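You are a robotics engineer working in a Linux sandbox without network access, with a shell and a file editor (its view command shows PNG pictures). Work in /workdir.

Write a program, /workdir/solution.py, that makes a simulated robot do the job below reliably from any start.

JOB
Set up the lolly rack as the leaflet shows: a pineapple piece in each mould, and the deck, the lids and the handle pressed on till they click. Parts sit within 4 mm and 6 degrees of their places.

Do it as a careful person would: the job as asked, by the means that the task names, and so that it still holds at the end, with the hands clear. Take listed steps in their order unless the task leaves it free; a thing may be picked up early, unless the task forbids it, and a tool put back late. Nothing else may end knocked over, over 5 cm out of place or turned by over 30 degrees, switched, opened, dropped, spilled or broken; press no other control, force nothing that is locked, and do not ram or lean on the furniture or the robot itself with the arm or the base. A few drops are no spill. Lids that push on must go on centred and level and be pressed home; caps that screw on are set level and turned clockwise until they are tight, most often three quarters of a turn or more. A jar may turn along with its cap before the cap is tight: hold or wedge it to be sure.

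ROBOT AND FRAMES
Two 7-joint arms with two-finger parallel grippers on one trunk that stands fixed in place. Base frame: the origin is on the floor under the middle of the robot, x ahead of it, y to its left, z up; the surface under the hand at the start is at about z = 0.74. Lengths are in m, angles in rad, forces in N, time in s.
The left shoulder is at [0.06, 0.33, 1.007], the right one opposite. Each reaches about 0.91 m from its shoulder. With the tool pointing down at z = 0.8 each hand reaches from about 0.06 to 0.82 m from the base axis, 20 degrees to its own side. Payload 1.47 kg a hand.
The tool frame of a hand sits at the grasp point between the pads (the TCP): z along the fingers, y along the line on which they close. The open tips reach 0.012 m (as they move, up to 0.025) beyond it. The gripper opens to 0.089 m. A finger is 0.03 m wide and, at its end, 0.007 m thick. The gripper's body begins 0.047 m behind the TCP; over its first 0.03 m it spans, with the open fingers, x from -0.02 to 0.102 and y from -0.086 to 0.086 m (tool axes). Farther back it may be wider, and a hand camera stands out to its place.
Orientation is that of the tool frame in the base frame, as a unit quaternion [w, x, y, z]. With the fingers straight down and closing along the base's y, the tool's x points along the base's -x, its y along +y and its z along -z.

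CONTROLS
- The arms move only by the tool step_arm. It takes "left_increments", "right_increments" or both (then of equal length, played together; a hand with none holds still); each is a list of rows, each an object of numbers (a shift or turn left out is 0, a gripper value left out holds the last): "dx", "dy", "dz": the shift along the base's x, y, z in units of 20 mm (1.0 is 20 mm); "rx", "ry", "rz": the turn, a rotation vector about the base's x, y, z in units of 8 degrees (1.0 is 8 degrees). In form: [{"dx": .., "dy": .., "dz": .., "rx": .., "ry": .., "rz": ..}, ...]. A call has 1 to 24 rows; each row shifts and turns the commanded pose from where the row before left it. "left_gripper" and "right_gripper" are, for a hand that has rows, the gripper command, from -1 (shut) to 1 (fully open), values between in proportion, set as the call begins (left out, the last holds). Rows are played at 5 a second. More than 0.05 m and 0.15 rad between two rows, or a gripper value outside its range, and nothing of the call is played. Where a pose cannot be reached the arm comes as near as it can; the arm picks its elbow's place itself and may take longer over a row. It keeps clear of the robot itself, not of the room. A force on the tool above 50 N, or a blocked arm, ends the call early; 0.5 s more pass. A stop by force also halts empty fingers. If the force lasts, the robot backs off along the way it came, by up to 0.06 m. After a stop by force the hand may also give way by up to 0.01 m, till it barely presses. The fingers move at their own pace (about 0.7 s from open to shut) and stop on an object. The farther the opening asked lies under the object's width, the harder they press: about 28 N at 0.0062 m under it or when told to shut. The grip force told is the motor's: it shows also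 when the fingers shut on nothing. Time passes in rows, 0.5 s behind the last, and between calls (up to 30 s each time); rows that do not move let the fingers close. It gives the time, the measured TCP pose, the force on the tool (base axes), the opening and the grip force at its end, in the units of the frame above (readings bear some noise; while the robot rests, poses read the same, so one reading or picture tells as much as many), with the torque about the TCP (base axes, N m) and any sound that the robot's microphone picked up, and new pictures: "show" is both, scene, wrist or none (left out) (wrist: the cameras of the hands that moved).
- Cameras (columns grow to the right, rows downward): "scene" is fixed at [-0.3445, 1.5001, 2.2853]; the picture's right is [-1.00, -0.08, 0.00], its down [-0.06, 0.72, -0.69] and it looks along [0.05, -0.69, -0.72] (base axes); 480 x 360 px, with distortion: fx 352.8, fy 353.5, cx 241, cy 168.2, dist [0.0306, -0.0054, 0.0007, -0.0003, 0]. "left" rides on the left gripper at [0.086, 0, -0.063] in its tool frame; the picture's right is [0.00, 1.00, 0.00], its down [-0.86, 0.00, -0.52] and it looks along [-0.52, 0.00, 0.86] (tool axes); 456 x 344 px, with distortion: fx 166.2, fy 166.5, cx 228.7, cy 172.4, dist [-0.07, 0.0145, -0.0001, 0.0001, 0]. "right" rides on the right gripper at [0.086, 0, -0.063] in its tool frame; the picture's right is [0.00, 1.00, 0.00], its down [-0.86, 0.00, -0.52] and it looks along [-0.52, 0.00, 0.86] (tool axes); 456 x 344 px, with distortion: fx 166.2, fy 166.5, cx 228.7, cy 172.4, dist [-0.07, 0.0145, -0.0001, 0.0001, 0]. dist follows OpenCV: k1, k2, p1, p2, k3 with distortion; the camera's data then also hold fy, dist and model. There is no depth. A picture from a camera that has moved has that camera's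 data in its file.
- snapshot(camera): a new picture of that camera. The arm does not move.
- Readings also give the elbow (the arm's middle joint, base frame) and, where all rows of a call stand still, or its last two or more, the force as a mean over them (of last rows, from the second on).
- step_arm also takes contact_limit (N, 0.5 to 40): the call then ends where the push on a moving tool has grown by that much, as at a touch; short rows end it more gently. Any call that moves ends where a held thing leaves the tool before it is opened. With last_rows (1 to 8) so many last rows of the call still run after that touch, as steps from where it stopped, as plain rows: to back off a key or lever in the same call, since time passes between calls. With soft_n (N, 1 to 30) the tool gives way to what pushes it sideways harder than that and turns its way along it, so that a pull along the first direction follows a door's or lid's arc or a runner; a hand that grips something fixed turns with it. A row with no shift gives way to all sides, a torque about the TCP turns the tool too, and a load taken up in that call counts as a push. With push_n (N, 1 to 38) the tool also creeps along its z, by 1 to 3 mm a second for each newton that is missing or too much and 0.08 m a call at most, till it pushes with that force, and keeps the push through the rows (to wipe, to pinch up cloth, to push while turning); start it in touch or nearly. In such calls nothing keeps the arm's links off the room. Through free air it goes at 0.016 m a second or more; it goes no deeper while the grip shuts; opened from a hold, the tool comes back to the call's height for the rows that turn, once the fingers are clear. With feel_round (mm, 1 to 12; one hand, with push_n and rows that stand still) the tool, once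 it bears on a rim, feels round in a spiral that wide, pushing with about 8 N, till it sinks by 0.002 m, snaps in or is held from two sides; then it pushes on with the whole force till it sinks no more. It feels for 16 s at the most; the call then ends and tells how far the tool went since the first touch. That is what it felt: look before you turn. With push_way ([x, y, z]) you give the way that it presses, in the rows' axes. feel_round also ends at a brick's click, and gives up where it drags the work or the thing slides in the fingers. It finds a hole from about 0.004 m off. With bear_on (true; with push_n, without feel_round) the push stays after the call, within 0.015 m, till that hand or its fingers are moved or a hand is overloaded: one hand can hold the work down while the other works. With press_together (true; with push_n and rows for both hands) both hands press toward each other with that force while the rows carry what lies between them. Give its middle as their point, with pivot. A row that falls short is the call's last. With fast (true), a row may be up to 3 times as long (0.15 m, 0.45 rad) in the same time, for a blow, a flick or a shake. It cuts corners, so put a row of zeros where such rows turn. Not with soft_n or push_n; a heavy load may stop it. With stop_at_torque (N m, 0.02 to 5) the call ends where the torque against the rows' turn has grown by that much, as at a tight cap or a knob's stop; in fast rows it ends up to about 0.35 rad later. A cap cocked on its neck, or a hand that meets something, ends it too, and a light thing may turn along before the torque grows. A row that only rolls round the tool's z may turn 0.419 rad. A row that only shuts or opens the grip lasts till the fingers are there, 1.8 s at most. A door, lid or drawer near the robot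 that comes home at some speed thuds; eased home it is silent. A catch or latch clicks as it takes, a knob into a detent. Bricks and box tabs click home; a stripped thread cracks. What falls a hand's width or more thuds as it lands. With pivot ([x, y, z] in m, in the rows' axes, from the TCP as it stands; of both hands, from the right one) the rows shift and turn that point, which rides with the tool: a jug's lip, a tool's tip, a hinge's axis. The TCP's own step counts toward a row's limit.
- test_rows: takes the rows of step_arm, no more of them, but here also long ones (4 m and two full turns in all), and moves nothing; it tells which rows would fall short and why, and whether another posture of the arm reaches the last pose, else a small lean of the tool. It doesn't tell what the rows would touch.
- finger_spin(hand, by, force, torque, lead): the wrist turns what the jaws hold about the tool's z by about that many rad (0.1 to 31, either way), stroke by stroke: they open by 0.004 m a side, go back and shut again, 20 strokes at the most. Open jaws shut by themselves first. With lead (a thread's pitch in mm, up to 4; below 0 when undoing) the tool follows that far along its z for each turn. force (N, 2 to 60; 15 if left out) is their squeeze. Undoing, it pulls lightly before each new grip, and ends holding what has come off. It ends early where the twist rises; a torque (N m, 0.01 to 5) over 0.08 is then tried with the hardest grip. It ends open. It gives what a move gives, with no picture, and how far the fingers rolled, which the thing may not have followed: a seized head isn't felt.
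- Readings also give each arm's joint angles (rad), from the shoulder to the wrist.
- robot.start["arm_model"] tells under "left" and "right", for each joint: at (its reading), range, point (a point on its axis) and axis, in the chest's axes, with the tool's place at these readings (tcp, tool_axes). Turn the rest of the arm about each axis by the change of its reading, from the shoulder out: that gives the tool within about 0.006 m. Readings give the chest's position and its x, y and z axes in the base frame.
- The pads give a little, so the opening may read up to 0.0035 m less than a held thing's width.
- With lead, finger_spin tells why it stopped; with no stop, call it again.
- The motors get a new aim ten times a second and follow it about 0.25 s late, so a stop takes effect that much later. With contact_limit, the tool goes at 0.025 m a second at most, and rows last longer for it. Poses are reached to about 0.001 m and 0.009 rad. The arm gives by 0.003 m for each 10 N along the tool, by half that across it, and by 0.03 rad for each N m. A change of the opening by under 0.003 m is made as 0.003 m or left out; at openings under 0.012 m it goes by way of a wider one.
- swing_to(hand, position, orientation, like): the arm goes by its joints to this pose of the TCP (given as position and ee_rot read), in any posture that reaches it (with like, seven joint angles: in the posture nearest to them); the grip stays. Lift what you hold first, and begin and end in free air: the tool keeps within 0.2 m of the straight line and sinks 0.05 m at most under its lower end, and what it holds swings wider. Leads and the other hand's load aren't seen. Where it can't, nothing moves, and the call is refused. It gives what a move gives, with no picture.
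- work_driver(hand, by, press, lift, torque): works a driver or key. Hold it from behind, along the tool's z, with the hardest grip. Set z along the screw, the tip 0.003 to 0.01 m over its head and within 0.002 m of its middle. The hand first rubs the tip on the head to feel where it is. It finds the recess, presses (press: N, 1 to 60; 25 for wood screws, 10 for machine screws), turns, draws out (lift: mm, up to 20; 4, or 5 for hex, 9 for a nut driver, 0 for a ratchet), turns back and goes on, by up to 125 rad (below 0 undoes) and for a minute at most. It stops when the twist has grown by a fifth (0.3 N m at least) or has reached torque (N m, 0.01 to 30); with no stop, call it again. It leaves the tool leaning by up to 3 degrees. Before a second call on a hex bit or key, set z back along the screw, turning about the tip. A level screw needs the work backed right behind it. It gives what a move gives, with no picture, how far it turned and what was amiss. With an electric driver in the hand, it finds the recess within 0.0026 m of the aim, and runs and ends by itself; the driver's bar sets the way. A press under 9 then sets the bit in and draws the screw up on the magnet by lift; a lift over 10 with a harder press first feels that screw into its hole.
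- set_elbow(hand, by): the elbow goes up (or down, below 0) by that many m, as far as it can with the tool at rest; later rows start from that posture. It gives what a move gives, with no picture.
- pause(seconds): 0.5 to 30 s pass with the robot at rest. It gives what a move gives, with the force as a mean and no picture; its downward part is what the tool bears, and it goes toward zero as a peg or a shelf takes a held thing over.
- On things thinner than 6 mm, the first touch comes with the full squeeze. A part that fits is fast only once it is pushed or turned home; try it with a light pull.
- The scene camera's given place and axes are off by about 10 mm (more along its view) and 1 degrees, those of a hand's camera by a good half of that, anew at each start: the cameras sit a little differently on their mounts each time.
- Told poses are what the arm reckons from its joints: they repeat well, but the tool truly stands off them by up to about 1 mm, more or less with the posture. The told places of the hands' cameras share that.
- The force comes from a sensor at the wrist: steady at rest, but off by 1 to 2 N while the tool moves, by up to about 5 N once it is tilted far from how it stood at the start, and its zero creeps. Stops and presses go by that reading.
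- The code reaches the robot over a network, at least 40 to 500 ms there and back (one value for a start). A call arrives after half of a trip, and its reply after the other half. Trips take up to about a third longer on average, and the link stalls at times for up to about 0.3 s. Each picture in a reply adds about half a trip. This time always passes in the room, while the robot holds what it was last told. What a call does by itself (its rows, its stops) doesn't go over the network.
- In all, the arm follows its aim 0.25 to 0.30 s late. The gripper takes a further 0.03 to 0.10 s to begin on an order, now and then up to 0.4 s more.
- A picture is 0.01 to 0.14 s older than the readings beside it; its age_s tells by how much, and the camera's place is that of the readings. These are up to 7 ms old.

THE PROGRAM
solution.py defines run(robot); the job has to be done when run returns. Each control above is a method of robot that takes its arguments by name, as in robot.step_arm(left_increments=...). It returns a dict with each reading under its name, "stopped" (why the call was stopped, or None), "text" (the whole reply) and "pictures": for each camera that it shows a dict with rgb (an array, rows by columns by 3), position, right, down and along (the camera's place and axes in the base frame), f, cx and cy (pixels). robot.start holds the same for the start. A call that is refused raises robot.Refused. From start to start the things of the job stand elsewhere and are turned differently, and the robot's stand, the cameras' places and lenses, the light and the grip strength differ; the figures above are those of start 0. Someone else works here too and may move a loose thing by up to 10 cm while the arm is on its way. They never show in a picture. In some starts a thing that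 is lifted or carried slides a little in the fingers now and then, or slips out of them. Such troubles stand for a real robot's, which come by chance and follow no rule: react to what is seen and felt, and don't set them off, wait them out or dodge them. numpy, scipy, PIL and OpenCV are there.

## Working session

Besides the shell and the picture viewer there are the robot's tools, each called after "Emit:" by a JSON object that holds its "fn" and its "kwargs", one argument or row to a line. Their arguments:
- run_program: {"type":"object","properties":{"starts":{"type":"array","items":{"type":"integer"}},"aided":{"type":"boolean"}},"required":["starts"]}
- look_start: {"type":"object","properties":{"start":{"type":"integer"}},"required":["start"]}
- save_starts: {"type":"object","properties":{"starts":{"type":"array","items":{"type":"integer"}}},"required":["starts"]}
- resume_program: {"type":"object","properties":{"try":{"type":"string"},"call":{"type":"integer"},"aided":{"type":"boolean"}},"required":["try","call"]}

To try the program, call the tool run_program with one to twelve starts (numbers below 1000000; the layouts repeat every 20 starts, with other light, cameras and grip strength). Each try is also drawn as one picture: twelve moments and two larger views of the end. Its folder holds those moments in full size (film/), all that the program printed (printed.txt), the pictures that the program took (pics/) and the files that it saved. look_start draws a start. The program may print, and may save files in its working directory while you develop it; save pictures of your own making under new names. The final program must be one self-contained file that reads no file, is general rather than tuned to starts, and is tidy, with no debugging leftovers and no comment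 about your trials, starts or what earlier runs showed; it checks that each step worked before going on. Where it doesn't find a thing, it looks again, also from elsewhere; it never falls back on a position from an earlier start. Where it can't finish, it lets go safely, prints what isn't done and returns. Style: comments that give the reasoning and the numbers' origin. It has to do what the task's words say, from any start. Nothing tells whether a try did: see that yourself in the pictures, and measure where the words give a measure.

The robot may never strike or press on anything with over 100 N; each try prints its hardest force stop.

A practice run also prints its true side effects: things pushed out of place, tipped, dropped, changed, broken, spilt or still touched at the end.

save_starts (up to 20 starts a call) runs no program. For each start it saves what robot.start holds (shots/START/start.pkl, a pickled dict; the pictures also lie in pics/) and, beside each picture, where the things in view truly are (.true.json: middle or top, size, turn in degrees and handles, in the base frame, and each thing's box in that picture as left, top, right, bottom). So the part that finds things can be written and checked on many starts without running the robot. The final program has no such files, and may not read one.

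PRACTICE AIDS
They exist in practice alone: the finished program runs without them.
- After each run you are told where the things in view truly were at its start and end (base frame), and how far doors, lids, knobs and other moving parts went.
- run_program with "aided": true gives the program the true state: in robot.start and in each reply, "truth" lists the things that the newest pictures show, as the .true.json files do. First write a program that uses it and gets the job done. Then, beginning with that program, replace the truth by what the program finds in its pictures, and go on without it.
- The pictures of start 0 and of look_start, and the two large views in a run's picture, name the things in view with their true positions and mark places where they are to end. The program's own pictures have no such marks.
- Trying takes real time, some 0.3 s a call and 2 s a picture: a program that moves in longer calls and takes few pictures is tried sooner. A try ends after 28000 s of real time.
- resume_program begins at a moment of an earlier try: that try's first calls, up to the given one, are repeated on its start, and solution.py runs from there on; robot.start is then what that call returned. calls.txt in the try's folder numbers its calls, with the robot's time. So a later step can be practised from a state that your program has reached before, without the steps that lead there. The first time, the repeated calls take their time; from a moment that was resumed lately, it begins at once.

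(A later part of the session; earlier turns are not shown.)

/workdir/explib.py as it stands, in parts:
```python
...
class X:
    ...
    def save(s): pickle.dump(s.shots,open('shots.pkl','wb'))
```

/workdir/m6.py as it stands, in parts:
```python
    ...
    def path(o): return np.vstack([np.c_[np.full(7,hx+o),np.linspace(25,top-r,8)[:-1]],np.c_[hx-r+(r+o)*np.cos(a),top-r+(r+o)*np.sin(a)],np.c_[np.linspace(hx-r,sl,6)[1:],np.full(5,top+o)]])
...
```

View /workdir/v/end032_0.png

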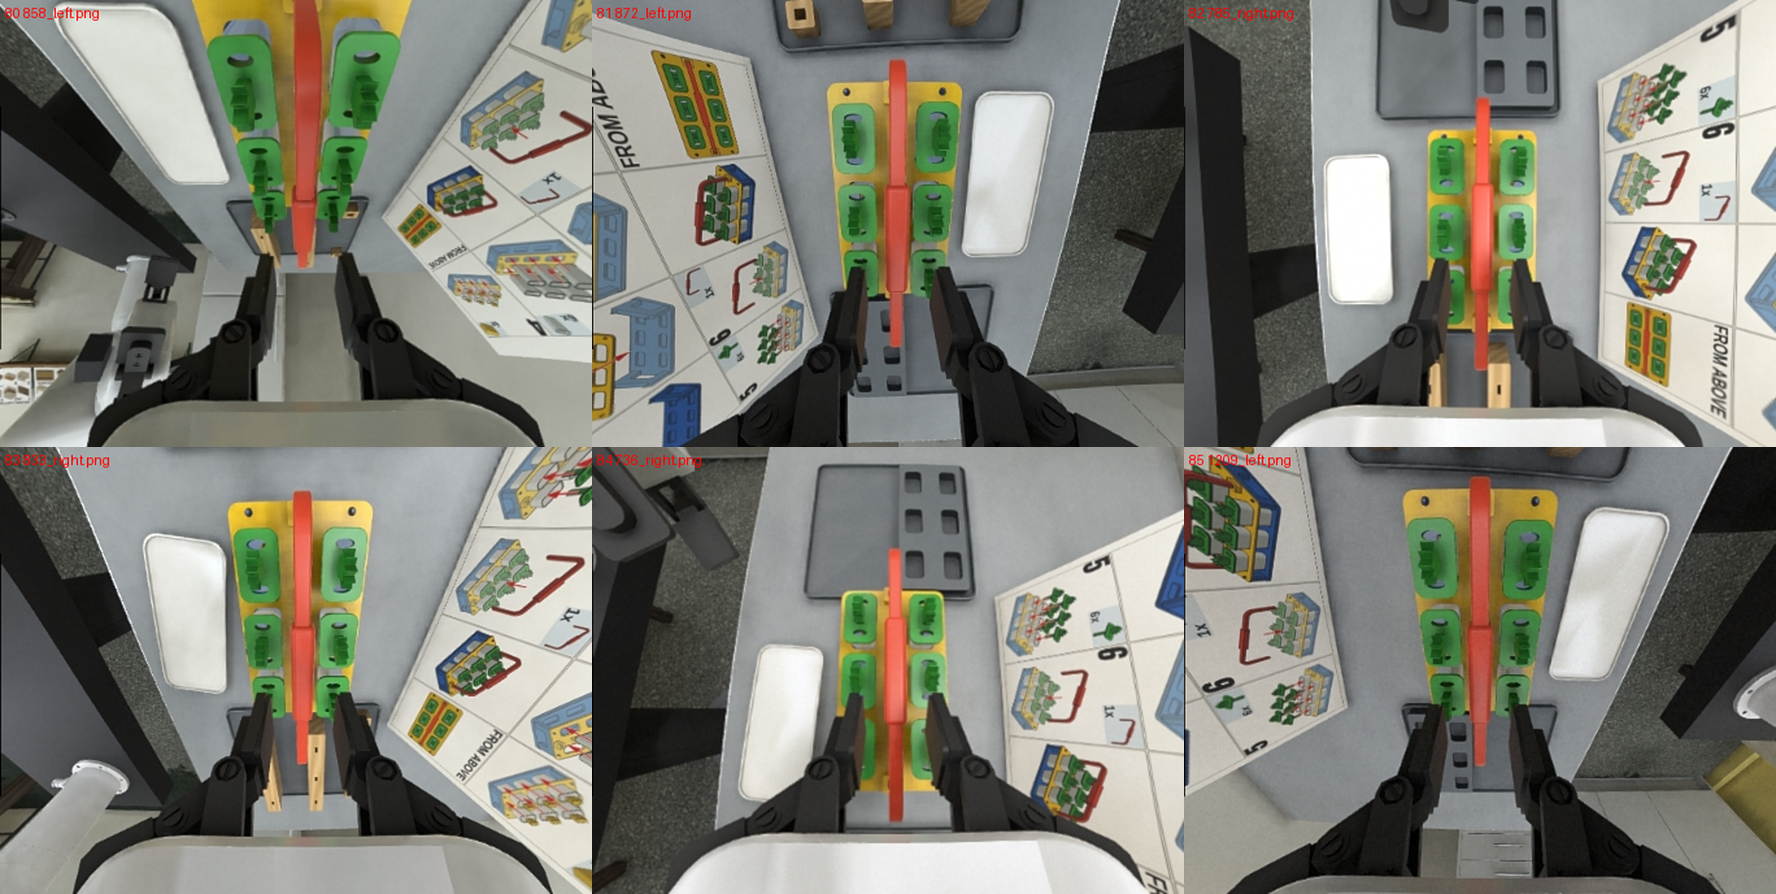

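View /workdir/v/end032_1.png

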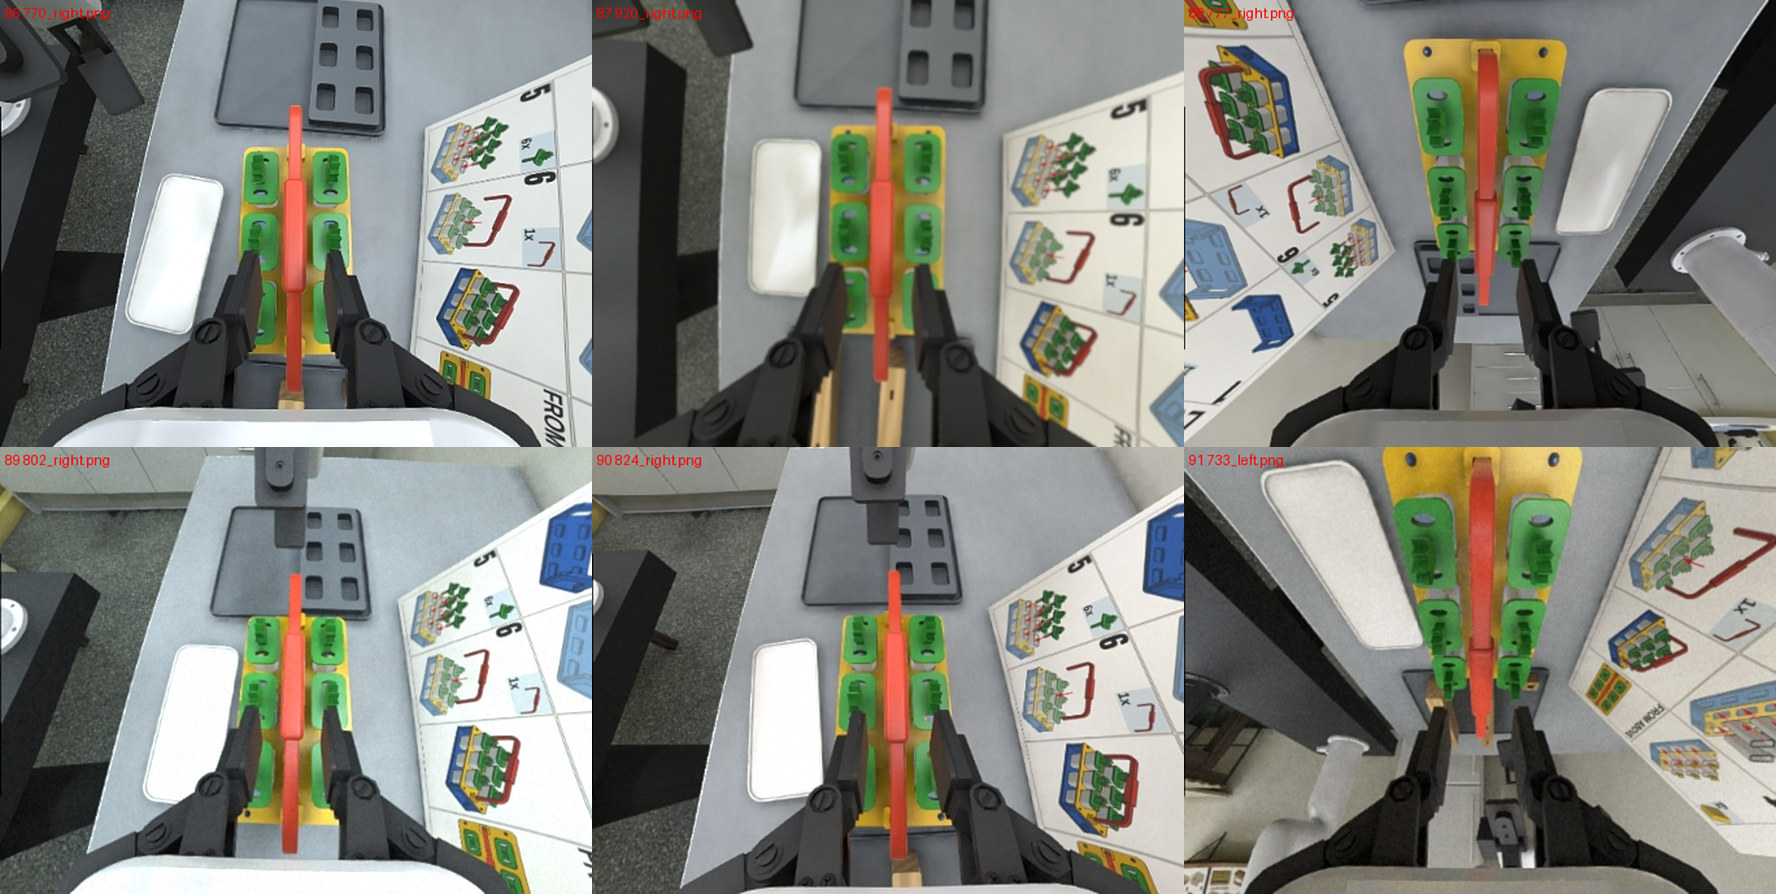

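```bash
cd /workdir && cat runs/032_start85/printed.txt; grep -n -E "starting over|no mould|is to be had|SETBACK|TIME_|CLOCK" solution.py; sed -n '/^class Job/,$p' solution.py | tail -n 330
```

```text
starting over: the mould slipped from the left hand
starting over: no mould is to be had
starting over: no mould is to be had
starting over: no mould is to be had
starting over: the left hand did not get hold of the mould
starting over: no mould is to be had
starting over: no mould is to be had
starting over: the left hand did not get there: out of reach
starting over: the pineapple piece slipped from the left hand
starting over: the lid caught on an edge
starting over: the lid caught on an edge
starting over: the lid caught on an edge
starting over: the handle caught on an edge
The rack is set up.
845:SETBACKS = (Trouble, ValueError, IndexError, cv2.error)
1693:            except SETBACKS as trouble:
1867:            raise Trouble(f'no {part.name} is to be had')
2147:            except SETBACKS as trouble:
2164:            except SETBACKS as trouble:
2165:                print(f'starting over: {trouble}')
2184:            except SETBACKS as trouble:
2192:    except SETBACKS as trouble:
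            raise Trouble(f'no {part.name} is to be had')
        return min(plans, key=lambda plan: plan[0])[1]

    def take(self, grasp):
        """Go over the thing, see that it is still there, pinch it and draw it out of its place."""
        hand, thing, part = grasp.hand, grasp.thing, grasp.thing.part
        self.failed.append(grasp)
        self.park(hand.other)
        hand.open_to(grasp.grips.opening)
        at = thing.pose @ grasp.pose
        self.travel(hand, backed(at, HOVER), self.obstacles(), then=[at, shifted(at, grasp.out)])
        # If anything fails from here on, the thing has to be found again.
        self.things.remove(thing)
        part.last_seen = thing.pose[:3, 3]
        at = self.confirm(hand, thing) @ grasp.pose
        try:
            hand.straight(backed(at, 0.02), exact=part in TIGHT)
            # A stop comes 0.25 s late, so fruit, which dents from 7 N, is approached at 7 mm a second.
            hand.straight(at, 0.0014 if part is PIECE else 0.005, contact_limit=3 if part is PIECE else 6)
            hand.pinch(grasp.grips)
        except Trouble:
            hand.let_go(grasp.grips)
            raise
        hand.grasp = grasp
        if hand.play(between(hand.aim, shifted(at, grasp.out), 0.005), contact_limit=20):
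            hand.play(between(hand.aim, at, 0.005), contact_limit=20)
            hand.let_go(grasp.grips)
            raise Trouble(f'the {part.name} does not come free')
        if grasp.out[:2].any():
            hand.straight(shifted(at, grasp.out + CLEAR), 0.005, contact_limit=10)
        self.failed.pop()

    def lay_down(self, hand, depth):
        """Lower the held part till it touches, and let go."""
        grips, down = hand.grasp.grips, lifted(hand.aim, -depth)
        try:
            hand.play(between(hand.aim, down, 0.003) + [down] * 2, contact_limit=4)
            hand.load.last_seen = hand.load_pose[:3, 3]
        finally:
            hand.let_go(grips)

    def set_aside(self, hand):
        """Lay the held part down on the hand's free patch, to take it anew from there. It is laid as
        it lay, but a lid or the handle that stood is leant over as far as the hand allows, and a mould
        is stood up, or else laid with its mouth towards the robot."""
        grasp, part = hand.grasp, hand.load
        leans = (-60, -45, 45, 60) if part in (LID, HANDLE) else (0,)
        lies = [turn(X * lean * DEG) for lean in leans] if grasp.grips.kind == FINAL else [grasp.thing.pose[:3, :3]]
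        lies += [np.eye(3)] * (part is MOULD and grasp.grips.kind != FINAL)
        offsets = lattice((0, -0.02, -0.05, 0.05), (0, -0.025, 0.025, -0.075, 0.075), [0])
        places, yaws, lies = zip(*product(hand.patch + offsets, range(0, 360, 30), lies))
        poses = np.array([frame(place, turn(Z * yaw * DEG) @ lie) @ frame(-part.middle) @ grasp.held
                          for place, yaw, lie in zip(places, yaws, lies)])
        load = placed(inv(grasp.held), part.boxes)
        # The part is aimed 8 mm too low, so that it surely touches; the fingers stay 8 mm up, over any tray.
        fingers = lowest(poses, gripper_boxes(grasp.grips.opening))
        poses[:, 2, 3] += TABLE - np.minimum(lowest(poses, load) + 0.008, fingers - 0.008)
        room = clearance(poses, load, self.obstacles() + self.brinks, 0.08)
        # Best is a pose with room all round, near the patch, low, and with little turning of the hand.
        costs = efforts(hand, poses, grasp.grips, self.obstacles(), [0.04 * Z])[0]
        costs += np.where(room > 0.02, 3 * (1 - room / 0.08) ** 2, np.inf)
        costs += 4 * np.linalg.norm(places - hand.patch, axis=1) + 20 * poses[:, 2, 3]
        costs += [0.3 * apart(T, hand.pose)[1] for T in poses]
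        costs += (part is MOULD) * (poses @ inv(grasp.held))[:, :3, 2] @ (3, 0, -9)
        self.park(hand.other)
        for k in np.argsort(costs)[:8]:
            if np.isfinite(costs[k]) and hand.go(lifted(poses[k], 0.045), self.obstacles(), then=[poses[k]]):
                return self.lay_down(hand, 0.045)
        self.park(hand)
        raise Trouble(f'the {hand.name} hand finds nowhere to lay the {part.name}')

    def hand_over(self, giver):
        """Pass the held part to the other hand, with a look at it before and after; failing that, lay it down."""
        taker, part, given = giver.other, giver.load, giver.grasp
        self.park(taker)
        for way in self.meetings(part, given, self.obstacles())[:6]:
            if giver.go(way.pose @ given.held, self.obstacles()):
                break
        else:
            return self.set_aside(giver)
        grasp = way.grasp
        taker.open_to(grasp.grips.opening)
        self.travel(taker, backed(way.pose @ grasp.held, HOVER), self.keep_off(), then=[way.pose @ grasp.held])
        given.held = inv(self.check_load(giver, [giver.view(), taker.view()])) @ giver.pose
        at = giver.load_pose @ grasp.held
        if clearance(at, gripper_boxes(grasp.grips.opening), placed(giver.pose, gripper_boxes(giver.gap))) < 0.002:
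            raise Trouble(f'the {part.name} has slid in the {giver.name} hand')
        try:
            taker.straight(backed(at, 0.035))
            taker.straight(at, 0.005, contact_limit=6)
            taker.pinch(grasp.grips)
        except Trouble:
            taker.let_go(grasp.grips)
            raise
        taker.grasp = grasp
        giver.let_go(given.grips)
        grasp.held = inv(self.check_load(taker, [giver.view(), taker.view()])) @ taker.pose

    def line_up(self, hand):
        """See that the rack is still there and, after a miss, how the part sits in the fingers. The
        deck and the handle hide the rack from their own hand's camera, so the other one looks."""
        grasp, tight = hand.grasp, hand.load in TIGHT
        if grasp.doubts or tight:
            hand.other.open_to(OPEN)
            views = self.inspect(hand.other, hand.load_pose[:3, 3] - 0.02 * Z, 1 + bool(grasp.doubts),
                                 near=0.24, steep=35, but=[hand] + self.rack())
        else:
            views = [hand.view()]
        if grasp.doubts:
            slid = inv(hand.load_pose) @ self.check_load(hand, views)
            slid = np.r_[slid[:3, 3], turn_of(slid[:3, :3])]
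            # For a tight fit the grasp as it was made is surer than the other arm's camera, up to a point.
            slid[tight & (np.abs(slid) < spread(1.5, 1.5, 1.5, 1, 1, 1))] = 0
            grasp.held = inv(small_move(slid)) @ grasp.held
        seen = self.check_rack(views, hand.other)
        if seen.count >= 25 and not tight:
            self.move_rack(seen.pose)

    def lower(self, hand, seat):
        """Lower the held part till it touches. Parts come to rest up to 4 mm over their seats, and
        heights are known to 1 mm; a touch that comes sooner is on an edge."""
        part = hand.load
        over, deep = TIGHT.get(part, 0.006) + 0.004, 0 if part is PIECE else 0.006
        for feel in FEELS if part in TIGHT and hand.grasp.doubts else FEELS[:1]:
            at = self.base.pose @ seat @ feel @ hand.grasp.held
            hand.straight(lifted(at, max(hand.aim[2, 3] - at[2, 3], over)), 0.005)
            hand.straight(lifted(at, over), 0.005, exact=part in TIGHT, contact_limit=5)
            idle = hand.wrench
            touched = hand.play(between(hand.aim, lifted(at, -deep), 0.002) + [lifted(at, -deep)] * 2, contact_limit=5)
            if part in CLICKING and not touched:
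                raise Trouble(f'the {part.name} met nothing')
            if hand.grasp.clicked or hand.pose[2, 3] - at[2, 3] < (0.007 if part in (MOULD, HANDLE) else 0.005):
                return idle
            hand.play(between(hand.aim, lifted(at, over + 0.002), 0.004))
        raise Trouble(f'the {part.name} caught on an edge')

    def put(self, hand, k):
        """Bring the held part to one of the goals, press it home, let go, and see that it sits."""
        part, grasp, seats = hand.load, hand.grasp, self.open_seats[hand.load]
        seat = seats[k // 2] @ (HALF_TURN if k % 2 else np.eye(4))
        self.park(hand.other)
        at = self.base.pose @ seat @ grasp.held
        self.travel(hand, lifted(at, part.rise + 0.005), self.obstacles(), then=[at])
        self.line_up(hand)
        try:
            idle = self.lower(hand, seat)
            if part in CLICKING and not hand.press(hand.load_pose[:3, 3], idle):
                raise Trouble(f'the {part.name} did not click')
        except Trouble:
            # A part that has slid down in the fingers touches early and may click at that; then it stays.
            if not grasp.clicked:
                up = lifted(hand.aim, at[2, 3] + part.rise - hand.aim[2, 3])
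                hand.play(between(hand.aim, up, 0.005), contact_limit=20)
                raise
        hand.let_go(grasp.grips)
        part.last_seen = at[:3, 3]
        if not (self.sits(hand, part, self.base.pose @ seat) or grasp.clicked and self.stayed(hand, part, seat)):
            raise Trouble(f'the {part.name} does not sit in its place')
        del seats[k // 2]
        part.last_seen = None
        if part is not PIECE:
            self.add(part, self.base.pose @ seat, seat)

    def sits(self, hand, part, goal, *known):
        """Whether a part is seen within the task's 4 mm and 6 degrees of its goal."""
        if part is PIECE:
            # It lies on the mould's bottom, where it hides the blue base when seen from straight above.
            bottom = apply(goal, lattice(np.arange(-10, 11, 2), (-4, -2, 0, 2, 4), [-68]) * MM)
            view = self.look(hand, bottom.mean(0), near=0.27, steep=90, within=4, but=self.things)
            return (sample(view.contrast('wood'), view.project(bottom)) > 8).mean() > 0.15
        seen = fit(self.screened([hand.view()], self.base, *known), part, goal, spread(2, 2, 1, 1.5, 1.5, 3), (4, 3, 2))
        way, angle = apart(seen.pose, goal)
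        return seen.good(0.4, 8) and way < 0.004 and angle < 6 * DEG

    def stayed(self, hand, part, seat):
        """Pressing can drag the whole rack by some mm. So if a part has clicked and yet seems to be off
        its place, the rack is measured anew; pulling at the part would only lift what it is fast on."""
        thing = self.add(part, self.base.pose @ seat, seat)
        try:
            return self.find_on_rack(thing, self.measure_rack(hand)).good(part.support)
        finally:
            self.things.remove(thing)

    def find_on_rack(self, thing, views):
        self.screened(views, thing, self.base, *self.all(MOULD))
        return fit(views, thing.part, thing.pose, spread(8, 8, 3, 8, 8, 4), (12, 8, 5, 3, 2))

    def check_lids(self, views):
        """What is drawn off the rack may leave a mould leaning beside its pocket, which takes its lid
        off its place. From so far off, a lid's angle shows only to about 4 degrees."""
        for lid in [thing for thing in self.rack() if thing.part is LID]:
            seen = self.find_on_rack(lid, views)
            if seen.good(LID.support) and (np.array(apart(seen.pose, lid.pose)) > (0.004, 8 * DEG)).any():
                self.straighten(lid, Thing(LID, seen.pose))

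    def straighten(self, lid, leaning):
        """Raise a leaning mould by its lid, just out of the 4 mm pocket, and let it down upright."""
        grasps = cheapest(grasp for hand in self.hands
                          for grasp in self.takings(hand, leaning, self.obstacles(lid), LID.grips[:1]))
        if not grasps:
            raise Trouble('a mould leans, and no hand can get at its lid')
        grasp, hand, things = grasps[0], grasps[0].hand, self.things
        self.things, grasp.out = [leaning if thing is lid else thing for thing in things], 0.008 * Z
        try:
            self.take(grasp)
            hand.straight(shifted(lid.pose @ grasp.held, grasp.out), 0.002, contact_limit=10)
            hand.play(between(hand.aim, lid.pose @ grasp.held, 0.002), contact_limit=5)
        finally:
            self.things, LID.last_seen = things, None
            if hand.load:
                hand.let_go(grasp.grips)
        if not self.sits(hand, LID, lid.pose, lid):
            raise Trouble('a mould still leans')

    def draw_rack_back(self):
        """The rack's far row is in reach up to 0.65 m between its middle and the left shoulder. If
        someone has moved it farther, slide it a little way back towards where it stood."""
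        hand, base, grips = self.left, self.base, BASE.grips[self.anchor() is not self.base]
        back = (self.usual[BASE] - base.pose[:3, 3]) * (1, 1, 0)
        if np.linalg.norm(back) < 0.02 or np.linalg.norm((base.pose[:3, 3] - hand.arm.shoulder)[:2]) < 0.65:
            return
        obstacles = self.obstacles(base, self.anchor())
        costs = efforts(hand, base.pose @ grips.poses, grips, obstacles, [0 * Z])[0] + grips.costs
        if np.isfinite(costs.min()):
            at = base.pose @ grips.poses[costs.argmin()]
            self.park(hand.other)
            hand.open_to(grips.opening)
            self.travel(hand, backed(at, HOVER), self.obstacles(), then=[at])
            try:
                hand.straight(at, 0.005, contact_limit=6)
                hand.pinch(grips)
                hand.straight(shifted(at, unit(back) * min(np.linalg.norm(back), 0.045)), 0.003, contact_limit=12)
            finally:
                hand.let_go(grips)
                self.move_rack(shifted(self.anchor().pose, (backed(hand.pose, -HOVER) - at)[:3, 3] * (1, 1, 0)))
                self.measure_rack(hand)
        self.usual[BASE] = base.pose[:3, 3]

    def count_in_fallen_piece(self):
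        """A piece that was lost over the rack may have landed in an empty mould."""
        seats, lost = self.open_seats[PIECE], PIECE.last_seen
        for k in reversed(range(len(seats))):
            goal = self.base.pose @ seats[k]
            if np.linalg.norm((goal[:3, 3] - lost)[:2]) < 0.08 and self.sits(self.free_hand(lost), PIECE, goal):
                del seats[k]
                PIECE.last_seen = None
                return True
        return False

    def advance(self, part):
        """The next move towards having one more of these parts in its place."""
        hand = next((hand for hand in self.hands if hand.load), None)
        if hand is None:
            if HANDLE.last_seen is not None:        # it is large, so it has to be known wherever it is
                self.seek(HANDLE, 1)
            if part is PIECE and PIECE.last_seen is not None and self.count_in_fallen_piece():
                return None
            self.draw_rack_back()
            self.seek(part, len(self.open_seats[part]))
            grasp = self.choose(part)
            if part in TIGHT:
                if clearance(grasp.thing.pose, part.boxes, [b for thing in self.rack() for b in thing.boxes]) < 0.01:
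                    grasp.doubts = np.inf       # it has fallen on the rack, which has to be looked over without it
                else:       # the two arms reckon up to 2 mm apart, so for a tight fit the same one has to measure
                    self.check_lids(self.measure_rack(grasp.hand if grasp.grips.kind == FINAL else grasp.hand.other))
            return self.take(grasp)
        # After three misses (four with a tight fit) a fresh grasp promises more than another try.
        if hand.load is not part or hand.grasp.doubts > 2 + (part in TIGHT):
            return self.set_aside(hand)
        costs = leavings(hand, part, hand.grasp.grips, hand.grasp.held[None], self.goals(part), self.obstacles())[0]
        costs += [0.15 * apart(goal, hand.load_pose)[1] for goal in self.goals(part)]
        if hand.grasp.grips.kind == FINAL and np.isfinite(costs.min()):
            return self.put(hand, costs.argmin())
        return self.hand_over(hand)

    def work(self):
        for attempt in range(3):
            try:
                self.survey(attempt)
                break
            except SETBACKS as trouble:
                print(f'looking again: {trouble}')
        else:
            raise Trouble('the set was not found on the table')
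        self.assemble()

    def assemble(self):
        for part, _ in STEPS:
            while self.open_seats[part]:
                self.seat_one(part)

    def seat_one(self, part):
        """Keep at it for 24 moves or half an hour; a part takes 2 to 5 moves if nothing goes wrong."""
        count, end, self.failed = len(self.open_seats[part]), self.left.clock + 1800, []
        for _ in range(24):
            try:
                self.advance(part)
            except SETBACKS as trouble:
                print(f'starting over: {trouble}')
                for hand in self.hands:
                    if hand.load:
                        hand.grasp.doubts += 1
            if len(self.open_seats[part]) < count:
                return
            if self.left.clock > end:
                break
        raise Trouble(f'the {part.name} could not be put in')

    def let_down(self, hand):
        self.lay_down(hand, hand.aim[2, 3] - TABLE)

    def stand_down(self):
        """Empty both hands and take them clear. What finds no free place is let down where it is."""
        for hand, move in product(self.hands, (self.set_aside, self.let_down, self.park)):
            try:
                if hand.load or move == self.park:
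                    move(hand)
            except SETBACKS as trouble:
                print(trouble)


def run(robot):
    job = Job(robot)
    try:
        job.work()
    except SETBACKS as trouble:
        print(f'Given up: {trouble}.')
    job.stand_down()
    missing = [f'{len(seats)} x {part.name}' for part, seats in job.open_seats.items() if seats]
    print(f'Not in place: {", ".join(missing)}.' if missing else 'The rack is set up.')
```

Emit:
{"fn": "run_program", "kwargs": {
  "starts": [92,93,94,95,96,97,98,99]
}}

```text
start 92: the program ran to its end; ended at 1191 s after 709 calls; force stops 0; side effects: none; picture: runs/033_start92/film.png
truly, at the start (base frame, m): lolly rack base middle [0.543, 0.254, 0.772], turned -100.0 degrees; tall lolly mould middle [0.638, 0.632, 0.786], turned -90.0 degrees; pineapple piece middle [0.368, 0.33, 0.752], turned -92.0 degrees; tall lolly mould middle [0.638, 0.55, 0.786], turned -90.0 degrees; pineapple piece middle [0.367, 0.267, 0.752], turned 95.0 degrees; tall lolly mould middle [0.638, 0.468, 0.786], turned -90.0 degrees; pineapple piece middle [0.365, 0.212, 0.752], turned -100.0 degrees; tall lolly mould middle [0.578, 0.632, 0.786], turned -90.0 degrees; pineapple piece middle [0.41, 0.329, 0.752], turned 96.0 degrees; tall lolly mould middle [0.578, 0.55, 0.786], turned -90.0 degrees; pineapple piece middle [0.408, 0.265, 0.752], turned -93.0 degrees; tall lolly mould middle [0.794, 0.667, 0.782], turned 73.0 degrees; pineapple piece middle [0.407, 0.21, 0.752], turned 84.0 degrees; rack deck middle [0.48, 0.55, 0.754], turned -90.0 degrees; stick lid middle [0.571, 0.038, 0.792], turned -92.0 degrees; stick lid middle [0.568, -0.044, 0.792], turned -92.0 degrees
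truly, at the end (base frame, m): lolly rack base middle [0.541, 0.254, 0.772], turned -100.0 degrees; tall lolly mould middle [0.577, 0.248, 0.788], turned -100.0 degrees; pineapple piece middle [0.588, 0.321, 0.758], turned 79.0 degrees; tall lolly mould middle [0.506, 0.26, 0.788], turned -100.0 degrees; tall lolly mould middle [0.517, 0.327, 0.788], turned -100.0 degrees; pineapple piece middle [0.577, 0.243, 0.758], turned -93.0 degrees; tall lolly mould middle [0.588, 0.315, 0.788], turned -100.0 degrees; tall lolly mould middle [0.494, 0.193, 0.788], turned -100.0 degrees; tall lolly mould middle [0.565, 0.181, 0.788], turned 80.0 degrees; rack deck middle [0.541, 0.254, 0.806], turned -100.0 degrees; stick lid middle [0.565, 0.181, 0.824], turned -100.0 degrees; stick lid middle [0.588, 0.315, 0.824], turned -100.0 degrees; stick lid middle [0.494, 0.193, 0.824], turned -100.0 degrees; stick lid middle [0.577, 0.248, 0.824], turned -100.0 degrees; stick lid middle [0.517, 0.327, 0.824], turned -99.0 degrees; stick lid middle [0.506, 0.26, 0.824], turned -100.0 degrees
The rack is set up.

start 93: the program ran to its end; ended at 1130 s after 691 calls; force stops 0; side effects: none; picture: runs/033_start93/film.png
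truly, at the start (base frame, m): lolly rack base middle [0.512, 0.149, 0.772], turned -92.0 degrees; tall lolly mould middle [0.591, 0.535, 0.786], turned -90.0 degrees; pineapple piece middle [0.321, 0.239, 0.752], turned -85.0 degrees; tall lolly mould middle [0.59, 0.453, 0.786], turned -90.0 degrees; pineapple piece middle [0.327, 0.177, 0.752], turned 101.0 degrees; tall lolly mould middle [0.59, 0.371, 0.786], turned -90.0 degrees; pineapple piece middle [0.332, 0.122, 0.752], turned -94.0 degrees; tall lolly mould middle [0.531, 0.536, 0.786], turned -90.0 degrees; pineapple piece middle [0.363, 0.244, 0.752], turned 102.0 degrees; tall lolly mould middle [0.53, 0.454, 0.786], turned -90.0 degrees; pineapple piece middle [0.368, 0.18, 0.752], turned -86.0 degrees; tall lolly mould middle [0.685, 0.464, 0.782], turned -172.0 degrees; pineapple piece middle [0.373, 0.125, 0.752], turned 90.0 degrees; rack deck middle [0.432, 0.454, 0.754], turned -90.0 degrees; stick lid middle [0.522, -0.063, 0.792], turned -89.0 degrees; stick lid middle [0.314, -0.154, 0.761], turned 150.0 degrees
truly, at the end (base frame, m): lolly rack base middle [0.51, 0.149, 0.772], turned -92.0 degrees; tall lolly mould middle [0.477, 0.219, 0.788], turned -92.0 degrees; tall lolly mould middle [0.474, 0.15, 0.788], turned -92.0 degrees; tall lolly mould middle [0.471, 0.082, 0.788], turned -93.0 degrees; pineapple piece middle [0.55, 0.222, 0.762], turned 106.0 degrees; tall lolly mould middle [0.546, 0.148, 0.788], turned -92.0 degrees; tall lolly mould middle [0.543, 0.08, 0.788], turned -92.0 degrees; tall lolly mould middle [0.549, 0.215, 0.788], turned -93.0 degrees; rack deck middle [0.51, 0.149, 0.806], turned -92.0 degrees; stick lid middle [0.549, 0.215, 0.824], turned -92.0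 degrees; stick lid middle [0.474, 0.15, 0.824], turned 87.0 degrees; stick lid middle [0.477, 0.219, 0.824], turned -93.0 degrees; stick lid middle [0.546, 0.148, 0.824], turned -92.0 degrees; stick lid middle [0.543, 0.08, 0.824], turned -92.0 degrees; stick lid middle [0.471, 0.082, 0.824], turned 88.0 degrees; carrying handle middle [0.51, 0.149, 0.851], turned 87.0 degrees
The rack is set up.

start 94: the program ran to its end; ended at 1494 s after 783 calls; force stops 0; side effects: none; picture: runs/033_start94/film.png
truly, at the start (base frame, m): lolly rack base middle [0.636, 0.217, 0.772], turned -91.0 degrees; tall lolly mould middle [0.738, 0.582, 0.786], turned -90.0 degrees; pineapple piece middle [0.471, 0.255, 0.752], turned -88.0 degrees; tall lolly mould middle [0.738, 0.5, 0.786], turned -90.0 degrees; pineapple piece middle [0.473, 0.193, 0.752], turned 98.0 degrees; tall lolly mould middle [0.738, 0.418, 0.786], turned -90.0 degrees; pineapple piece middle [0.476, 0.138, 0.752], turned -97.0 degrees; tall lolly mould middle [0.678, 0.582, 0.786], turned -90.0 degrees; pineapple piece middle [0.513, 0.258, 0.752], turned 99.0 degrees; tall lolly mould middle [0.678, 0.5, 0.786], turned -90.0 degrees; pineapple piece middle [0.515, 0.194, 0.752], turned -89.0 degrees; tall lolly mould middle [0.899, 0.521, 0.782], turned -82.0 degrees; pineapple piece middle [0.518, 0.139, 0.752], turned 87.0 degrees; rack deck middle [0.58, 0.5, 0.754], turned -90.0 degrees; stick lid middle [0.676, 0.007, 0.792], turned -89.0 degrees; stick lid middle [0.767, -0.06, 0.764], turned -59.0 degrees
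truly, at the end (base frame, m): lolly rack base middle [0.635, 0.217, 0.772], turned -90.0 degrees; tall lolly mould middle [0.67, 0.149, 0.788], turned -90.0 degrees; tall lolly mould middle [0.6, 0.285, 0.788], turned -90.0 degrees; tall lolly mould middle [0.599, 0.149, 0.788], turned -90.0 degrees; pineapple piece middle [0.67, 0.142, 0.758], turned 89.0 degrees; tall lolly mould middle [0.599, 0.217, 0.788], turned -90.0 degrees; pineapple piece middle [0.6, 0.146, 0.758], turned 90.0 degrees; tall lolly mould middle [0.671, 0.217, 0.788], turned -91.0 degrees; tall lolly mould middle [0.671, 0.285, 0.788], turned -90.0 degrees; rack deck middle [0.635, 0.217, 0.806], turned -90.0 degrees; stick lid middle [0.671, 0.217, 0.824], turned -91.0 degrees; stick lid middle [0.67, 0.149, 0.824], turned -90.0 degrees; stick lid middle [0.599, 0.217, 0.824], turned -91.0 degrees; stick lid middle [0.6, 0.285, 0.824], turned -90.0 degrees; stick lid middle [0.671, 0.285, 0.824], turned 89.0 degrees; stick lid middle [0.599, 0.149, 0.824], turned 90.0 degrees
starting over: the left hand did not get there: out of reach
The rack is set up.

start 95: the program ran to its end; ended at 1226 s after 690 calls; force stops 0; side effects: none; picture: runs/033_start95/film.png
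truly, at the start (base frame, m): lolly rack base middle [0.559, 0.1, 0.772], turned -97.0 degrees; tall lolly mould middle [0.638, 0.482, 0.786], turned -90.0 degrees; pineapple piece middle [0.381, 0.133, 0.752], turned -87.0 degrees; tall lolly mould middle [0.638, 0.4, 0.786], turned -90.0 degrees; pineapple piece middle [0.384, 0.071, 0.752], turned 99.0 degrees; tall lolly mould middle [0.703, 0.425, 0.782], turned -130.0 degrees; pineapple piece middle [0.386, 0.016, 0.752], turned -96.0 degrees; tall lolly mould middle [0.578, 0.482, 0.786], turned -90.0 degrees; pineapple piece middle [0.423, 0.136, 0.752], turned 100.0 degrees; tall lolly mould middle [0.578, 0.4, 0.786], turned -90.0 degrees; pineapple piece middle [0.426, 0.072, 0.752], turned -89.0 degrees; tall lolly mould middle [0.578, 0.318, 0.786], turned -90.0 degrees; pineapple piece middle [0.428, 0.017, 0.752], turned 88.0 degrees; rack deck middle [0.48, 0.4, 0.754], turned -90.0 degrees; stick lid middle [0.568, -0.135, 0.792], turned -88.0 degrees; stick lid middle [0.571, -0.217, 0.792], turned -88.0 degrees
truly, at the end (base frame, m): lolly rack base middle [0.558, 0.101, 0.772], turned -97.0 degrees; tall lolly mould middle [0.601, 0.164, 0.788], turned -97.0 degrees; pineapple piece middle [0.601, 0.156, 0.762], turned 117.0 degrees; tall lolly mould middle [0.514, 0.037, 0.788], turned -97.0 degrees; pineapple piece middle [0.53, 0.179, 0.758], turned -90.0 degrees; tall lolly mould middle [0.593, 0.096, 0.788], turned -97.0 degrees; tall lolly mould middle [0.522, 0.104, 0.788], turned -97.0 degrees; tall lolly mould middle [0.53, 0.172, 0.788], turned -97.0 degrees; tall lolly mould middle [0.586, 0.029, 0.788], turned -97.0 degrees; rack deck middle [0.558, 0.101, 0.806], turned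 -97.0 degrees; stick lid middle [0.522, 0.104, 0.824], turned 83.0 degrees; stick lid middle [0.53, 0.172, 0.824], turned 83.0 degrees; stick lid middle [0.593, 0.096, 0.824], turned 84.0 degrees; stick lid middle [0.514, 0.037, 0.824], turned -97.0 degrees; stick lid middle [0.586, 0.029, 0.824], turned 83.0 degrees; stick lid middle [0.601, 0.164, 0.824], turned -97.0 degrees
starting over: the lid caught on an edge
starting over: the lid caught on an edge
starting over: the handle caught on an edge
The rack is set up.

start 96: the program ran to its end; ended at 1208 s after 736 calls; force stops 0; side effects: none; picture: runs/033_start96/film.png
truly, at the start (base frame, m): lolly rack base middle [0.576, 0.14, 0.772], turned -91.0 degrees; tall lolly mould middle [0.688, 0.532, 0.786], turned -90.0 degrees; pineapple piece middle [0.401, 0.23, 0.752], turned -89.0 degrees; tall lolly mould middle [0.688, 0.45, 0.786], turned -90.0 degrees; pineapple piece middle [0.402, 0.167, 0.752], turned 97.0 degrees; tall lolly mould middle [0.688, 0.368, 0.786], turned -90.0 degrees; pineapple piece middle [0.402, 0.112, 0.752], turned -98.0 degrees; tall lolly mould middle [0.628, 0.532, 0.786], turned -90.0 degrees; pineapple piece middle [0.443, 0.232, 0.752], turned 98.0 degrees; tall lolly mould middle [0.628, 0.45, 0.786], turned -90.0 degrees; pineapple piece middle [0.444, 0.168, 0.752], turned -91.0 degrees; tall lolly mould middle [0.786, 0.534, 0.782], turned -80.0 degrees; pineapple piece middle [0.444, 0.112, 0.752], turned 86.0 degrees; rack deck middle [0.53, 0.45, 0.754], turned -90.0 degrees; stick lid middle [0.61, -0.068, 0.792], turned -90.0 degrees; stick lid middle [0.61, -0.15, 0.792], turned -90.0 degrees
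truly, at the end (base frame, m): lolly rack base middle [0.575, 0.139, 0.772], turned -91.0 degrees; tall lolly mould middle [0.541, 0.208, 0.788], turned -91.0 degrees; tall lolly mould middle [0.538, 0.071, 0.788], turned -91.0 degrees; tall lolly mould middle [0.611, 0.139, 0.788], turned -91.0 degrees; tall lolly mould middle [0.539, 0.139, 0.788], turned -91.0 degrees; tall lolly mould middle [0.609, 0.07, 0.788], turned -91.0 degrees; tall lolly mould middle [0.613, 0.206, 0.788], turned -91.0 degrees; pineapple piece middle [0.615, 0.212, 0.758], turned -95.0 degrees; rack deck middle [0.575, 0.139, 0.806], turned -91.0 degrees; stick lid middle [0.539, 0.139, 0.824], turned -91.0 degrees; stick lid middle [0.538, 0.071, 0.824], turned -92.0 degrees; stick lid middle [0.541, 0.208, 0.824], turned -91.0 degrees; stick lid middle [0.613, 0.206, 0.824], turned -91.0 degrees; stick lid middle [0.611, 0.139, 0.824], turned -91.0 degrees; stick lid middle [0.609, 0.07, 0.824], turned -91.0 degrees; carrying handle middle [0.575, 0.139, 0.851], turned -91.0 degrees
The rack is set up.

start 97: the program ran to its end; ended at 1220 s after 738 calls; force stops 0; side effects: none; picture: runs/033_start97/film.png
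truly, at the start (base frame, m): lolly rack base middle [0.451, 0.096, 0.772], turned -87.0 degrees; tall lolly mould middle [0.538, 0.482, 0.786], turned -90.0 degrees; pineapple piece middle [0.282, 0.195, 0.752], turned -89.0 degrees; tall lolly mould middle [0.538, 0.4, 0.786], turned -90.0 degrees; pineapple piece middle [0.283, 0.132, 0.752], turned 97.0 degrees; tall lolly mould middle [0.599, 0.458, 0.782], turned 7.0 degrees; pineapple piece middle [0.283, 0.077, 0.752], turned -98.0 degrees; tall lolly mould middle [0.478, 0.482, 0.786], turned -90.0 degrees; pineapple piece middle [0.324, 0.196, 0.752], turned 98.0 degrees; tall lolly mould middle [0.478, 0.4, 0.786], turned -90.0 degrees; pineapple piece middle [0.325, 0.133, 0.752], turned -91.0 degrees; tall lolly mould middle [0.686, 0.342, 0.782], turned 65.0 degrees; pineapple piece middle [0.325, 0.077, 0.752], turned 86.0 degrees; rack deck middle [0.38, 0.4, 0.754], turned -90.0 degrees; stick lid middle [0.462, -0.11, 0.792], turned -88.0 degrees; stick lid middle [0.416, -0.194, 0.765], turned 157.0 degrees
truly, at the end (base frame, m): lolly rack base middle [0.449, 0.097, 0.772], turned -87.0 degrees; tall lolly mould middle [0.482, 0.167, 0.788], turned -87.0 degrees; tall lolly mould middle [0.485, 0.099, 0.788], turned -87.0 degrees; tall lolly mould middle [0.41, 0.163, 0.788], turned 93.0 degrees; pineapple piece middle [0.481, 0.178, 0.762], turned 135.0 degrees; tall lolly mould middle [0.413, 0.095, 0.788], turned -88.0 degrees; tall lolly mould middle [0.489, 0.03, 0.788], turned -87.0 degrees; tall lolly mould middle [0.416, 0.028, 0.788], turned 93.0 degrees; pineapple piece middle [0.486, 0.091, 0.762], turned 114.0 degrees; rack deck middle [0.449, 0.097, 0.806], turned -87.0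 degrees; stick lid middle [0.485, 0.099, 0.824], turned -87.0 degrees; stick lid middle [0.416, 0.028, 0.824], turned 93.0 degrees; stick lid middle [0.413, 0.095, 0.824], turned 92.0 degrees; stick lid middle [0.482, 0.167, 0.824], turned -87.0 degrees; stick lid middle [0.489, 0.03, 0.824], turned -87.0 degrees; stick lid middle [0.41, 0.163, 0.824], turned 92.0 degrees
The rack is set up.

start 98: the program ran to its end; ended at 1128 s after 640 calls; force stops 0; side effects: none; picture: runs/033_start98/film.png
truly, at the start (base frame, m): lolly rack base middle [0.6, 0.203, 0.772], turned -98.0 degrees; tall lolly mould middle [0.688, 0.582, 0.786], turned -90.0 degrees; pineapple piece middle [0.404, 0.253, 0.752], turned -84.0 degrees; tall lolly mould middle [0.688, 0.5, 0.786], turned -90.0 degrees; pineapple piece middle [0.411, 0.19, 0.752], turned 103.0 degrees; tall lolly mould middle [0.833, 0.498, 0.782], turned -14.0 degrees; pineapple piece middle [0.417, 0.136, 0.752], turned -93.0 degrees; tall lolly mould middle [0.628, 0.582, 0.786], turned -90.0 degrees; pineapple piece middle [0.446, 0.258, 0.752], turned 104.0 degrees; tall lolly mould middle [0.628, 0.5, 0.786], turned -90.0 degrees; pineapple piece middle [0.453, 0.195, 0.752], turned -85.0 degrees; tall lolly mould middle [0.837, 0.581, 0.782], turned -90.0 degrees; pineapple piece middle [0.459, 0.14, 0.752], turned 92.0 degrees; rack deck middle [0.53, 0.5, 0.754], turned -90.0 degrees; stick lid middle [0.622, -0.004, 0.792], turned -89.0 degrees; stick lid middle [0.624, -0.086, 0.792], turned -89.0 degrees
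truly, at the end (base frame, m): lolly rack base middle [0.599, 0.203, 0.772], turned -98.0 degrees; tall lolly mould middle [0.553, 0.14, 0.788], turned -99.0 degrees; tall lolly mould middle [0.635, 0.198, 0.788], turned -98.0 degrees; pineapple piece middle [0.645, 0.266, 0.762], turned 84.0 degrees; tall lolly mould middle [0.573, 0.276, 0.788], turned -98.0 degrees; tall lolly mould middle [0.562, 0.207, 0.788], turned -98.0 degrees; tall lolly mould middle [0.645, 0.265, 0.788], turned -98.0 degrees; rack deck middle [0.599, 0.203, 0.806], turned -98.0 degrees; stick lid middle [0.625, 0.13, 0.824], turned -98.0 degrees; stick lid middle [0.553, 0.14, 0.824], turned -99.0 degrees; stick lid middle [0.562, 0.207, 0.824], turned -98.0 degrees; stick lid middle [0.645, 0.265, 0.824], turned -98.0 degrees; stick lid middle [0.635, 0.198, 0.824], turned -98.0 degrees; stick lid middle [0.573, 0.276, 0.824], turned -98.0 degrees; carrying handle middle [0.599, 0.203, 0.851], turned -98.0 degrees; mould tray middle [0.59, 0.5, 0.749], turned -90.0 degrees
The rack is set up.

start 99: the program ran to its end; ended at 1220 s after 732 calls; force stops 0; side effects: none; picture: runs/033_start99/film.png
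truly, at the start (base frame, m): lolly rack base middle [0.582, 0.255, 0.772], turned -91.0 degrees; tall lolly mould middle [0.688, 0.632, 0.786], turned -90.0 degrees; pineapple piece middle [0.407, 0.304, 0.752], turned -91.0 degrees; tall lolly mould middle [0.688, 0.55, 0.786], turned -90.0 degrees; pineapple piece middle [0.406, 0.242, 0.752], turned 95.0 degrees; tall lolly mould middle [0.846, 0.666, 0.782], turned 29.0 degrees; pineapple piece middle [0.405, 0.187, 0.752], turned -100.0 degrees; tall lolly mould middle [0.628, 0.632, 0.786], turned -90.0 degrees; pineapple piece middle [0.449, 0.304, 0.752], turned 96.0 degrees; tall lolly mould middle [0.628, 0.55, 0.786], turned -90.0 degrees; pineapple piece middle [0.448, 0.24, 0.752], turned -93.0 degrees; tall lolly mould middle [0.821, 0.496, 0.782], turned -14.0 degrees; pineapple piece middle [0.447, 0.185, 0.752], turned 84.0 degrees; rack deck middle [0.53, 0.55, 0.754], turned -90.0 degrees; stick lid middle [0.621, 0.059, 0.792], turned -91.0 degrees; stick lid middle [0.62, -0.023, 0.792], turned -91.0 degrees
truly, at the end (base frame, m): lolly rack base middle [0.58, 0.256, 0.772], turned -92.0 degrees; tall lolly mould middle [0.614, 0.187, 0.788], turned -92.0 degrees; tall lolly mould middle [0.544, 0.257, 0.788], turned -92.0 degrees; tall lolly mould middle [0.542, 0.189, 0.788], turned 88.0 degrees; tall lolly mould middle [0.616, 0.255, 0.788], turned -92.0 degrees; tall lolly mould middle [0.617, 0.323, 0.788], turned -92.0 degrees; rack deck middle [0.58, 0.256, 0.806], turned -92.0 degrees; stick lid middle [0.617, 0.323, 0.824], turned -92.0 degrees; stick lid middle [0.614, 0.187, 0.824], turned -92.0 degrees; stick lid middle [0.542, 0.189, 0.824], turned -92.0 degrees; stick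 lid middle [0.616, 0.255, 0.824], turned -92.0 degrees; stick lid middle [0.545, 0.324, 0.824], turned 88.0 degrees; stick lid middle [0.544, 0.257, 0.824], turned -92.0 degrees; carrying handle middle [0.58, 0.256, 0.851], turned -92.0 degrees; long fruit dish middle [0.427, 0.244, 0.744], turned -91.0 degrees; mould tray middle [0.59, 0.55, 0.749], turned -90.0 degrees
The rack is set up.
```

```bash
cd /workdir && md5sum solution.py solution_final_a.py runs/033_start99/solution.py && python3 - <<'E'
import glob,os
from PIL import Image,ImageDraw
ims=[]
for s in range(92,100):
    fs=sorted(glob.glob(f'runs/033_start{s}/pics/*.png'),key=lambda f:int(os.path.basename(f).split('_')[0]))
    im=Image.open(fs[-1]).convert('RGB'); ImageDraw.Draw(im).text((4,4),f'{s} {os.path.basename(fs[-1])}',fill=(255,0,0)); ims.append(im)
w,h=ims[0].size
M=Image.new('RGB',(w*4,h*2))
for i,im in enumerate(ims): M.paste(im,((i%4)*w,(i//4)*h))
M.save('v/end033.png')
E
cat runs/032_start*/printed.txt runs/033_start*/printed.txt | cut -c1-90 | sort | uniq -c | sort -rn; echo; grep -l "caught on an edge" runs/03[23]_start*/printed.txt | wc -l; grep -l "slipped" runs/03[23]_start*/printed.txt; grep -L "starting over" runs/03[23]_start*/printed.txt | wc -l
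```

```text
ec6ebaeb12ba24bfd803f2ed464bcfdc  solution.py
ec6ebaeb12ba24bfd803f2ed464bcfdc  solution_final_a.py
ec6ebaeb12ba24bfd803f2ed464bcfdc  runs/033_start99/solution.py
     20 The rack is set up.
     10 starting over: the lid caught on an edge
      7 starting over: the handle caught on an edge
      5 starting over: no mould is to be had
      2 starting over: the left hand did not get there: out of reach
      1 starting over: the pineapple piece slipped from the left hand
      1 starting over: the pineapple piece is not where it was
      1 starting over: the mould slipped from the left hand
      1 starting over: the lid did not click
      1 starting over: the left hand did not get there: stopped in row 9 (left hand): the force on
      1 starting over: the left hand did not get hold of the mould
      1 starting over: the deck slipped from the left hand

10
runs/032_start83/printed.txt
runs/032_start85/printed.txt
9
```

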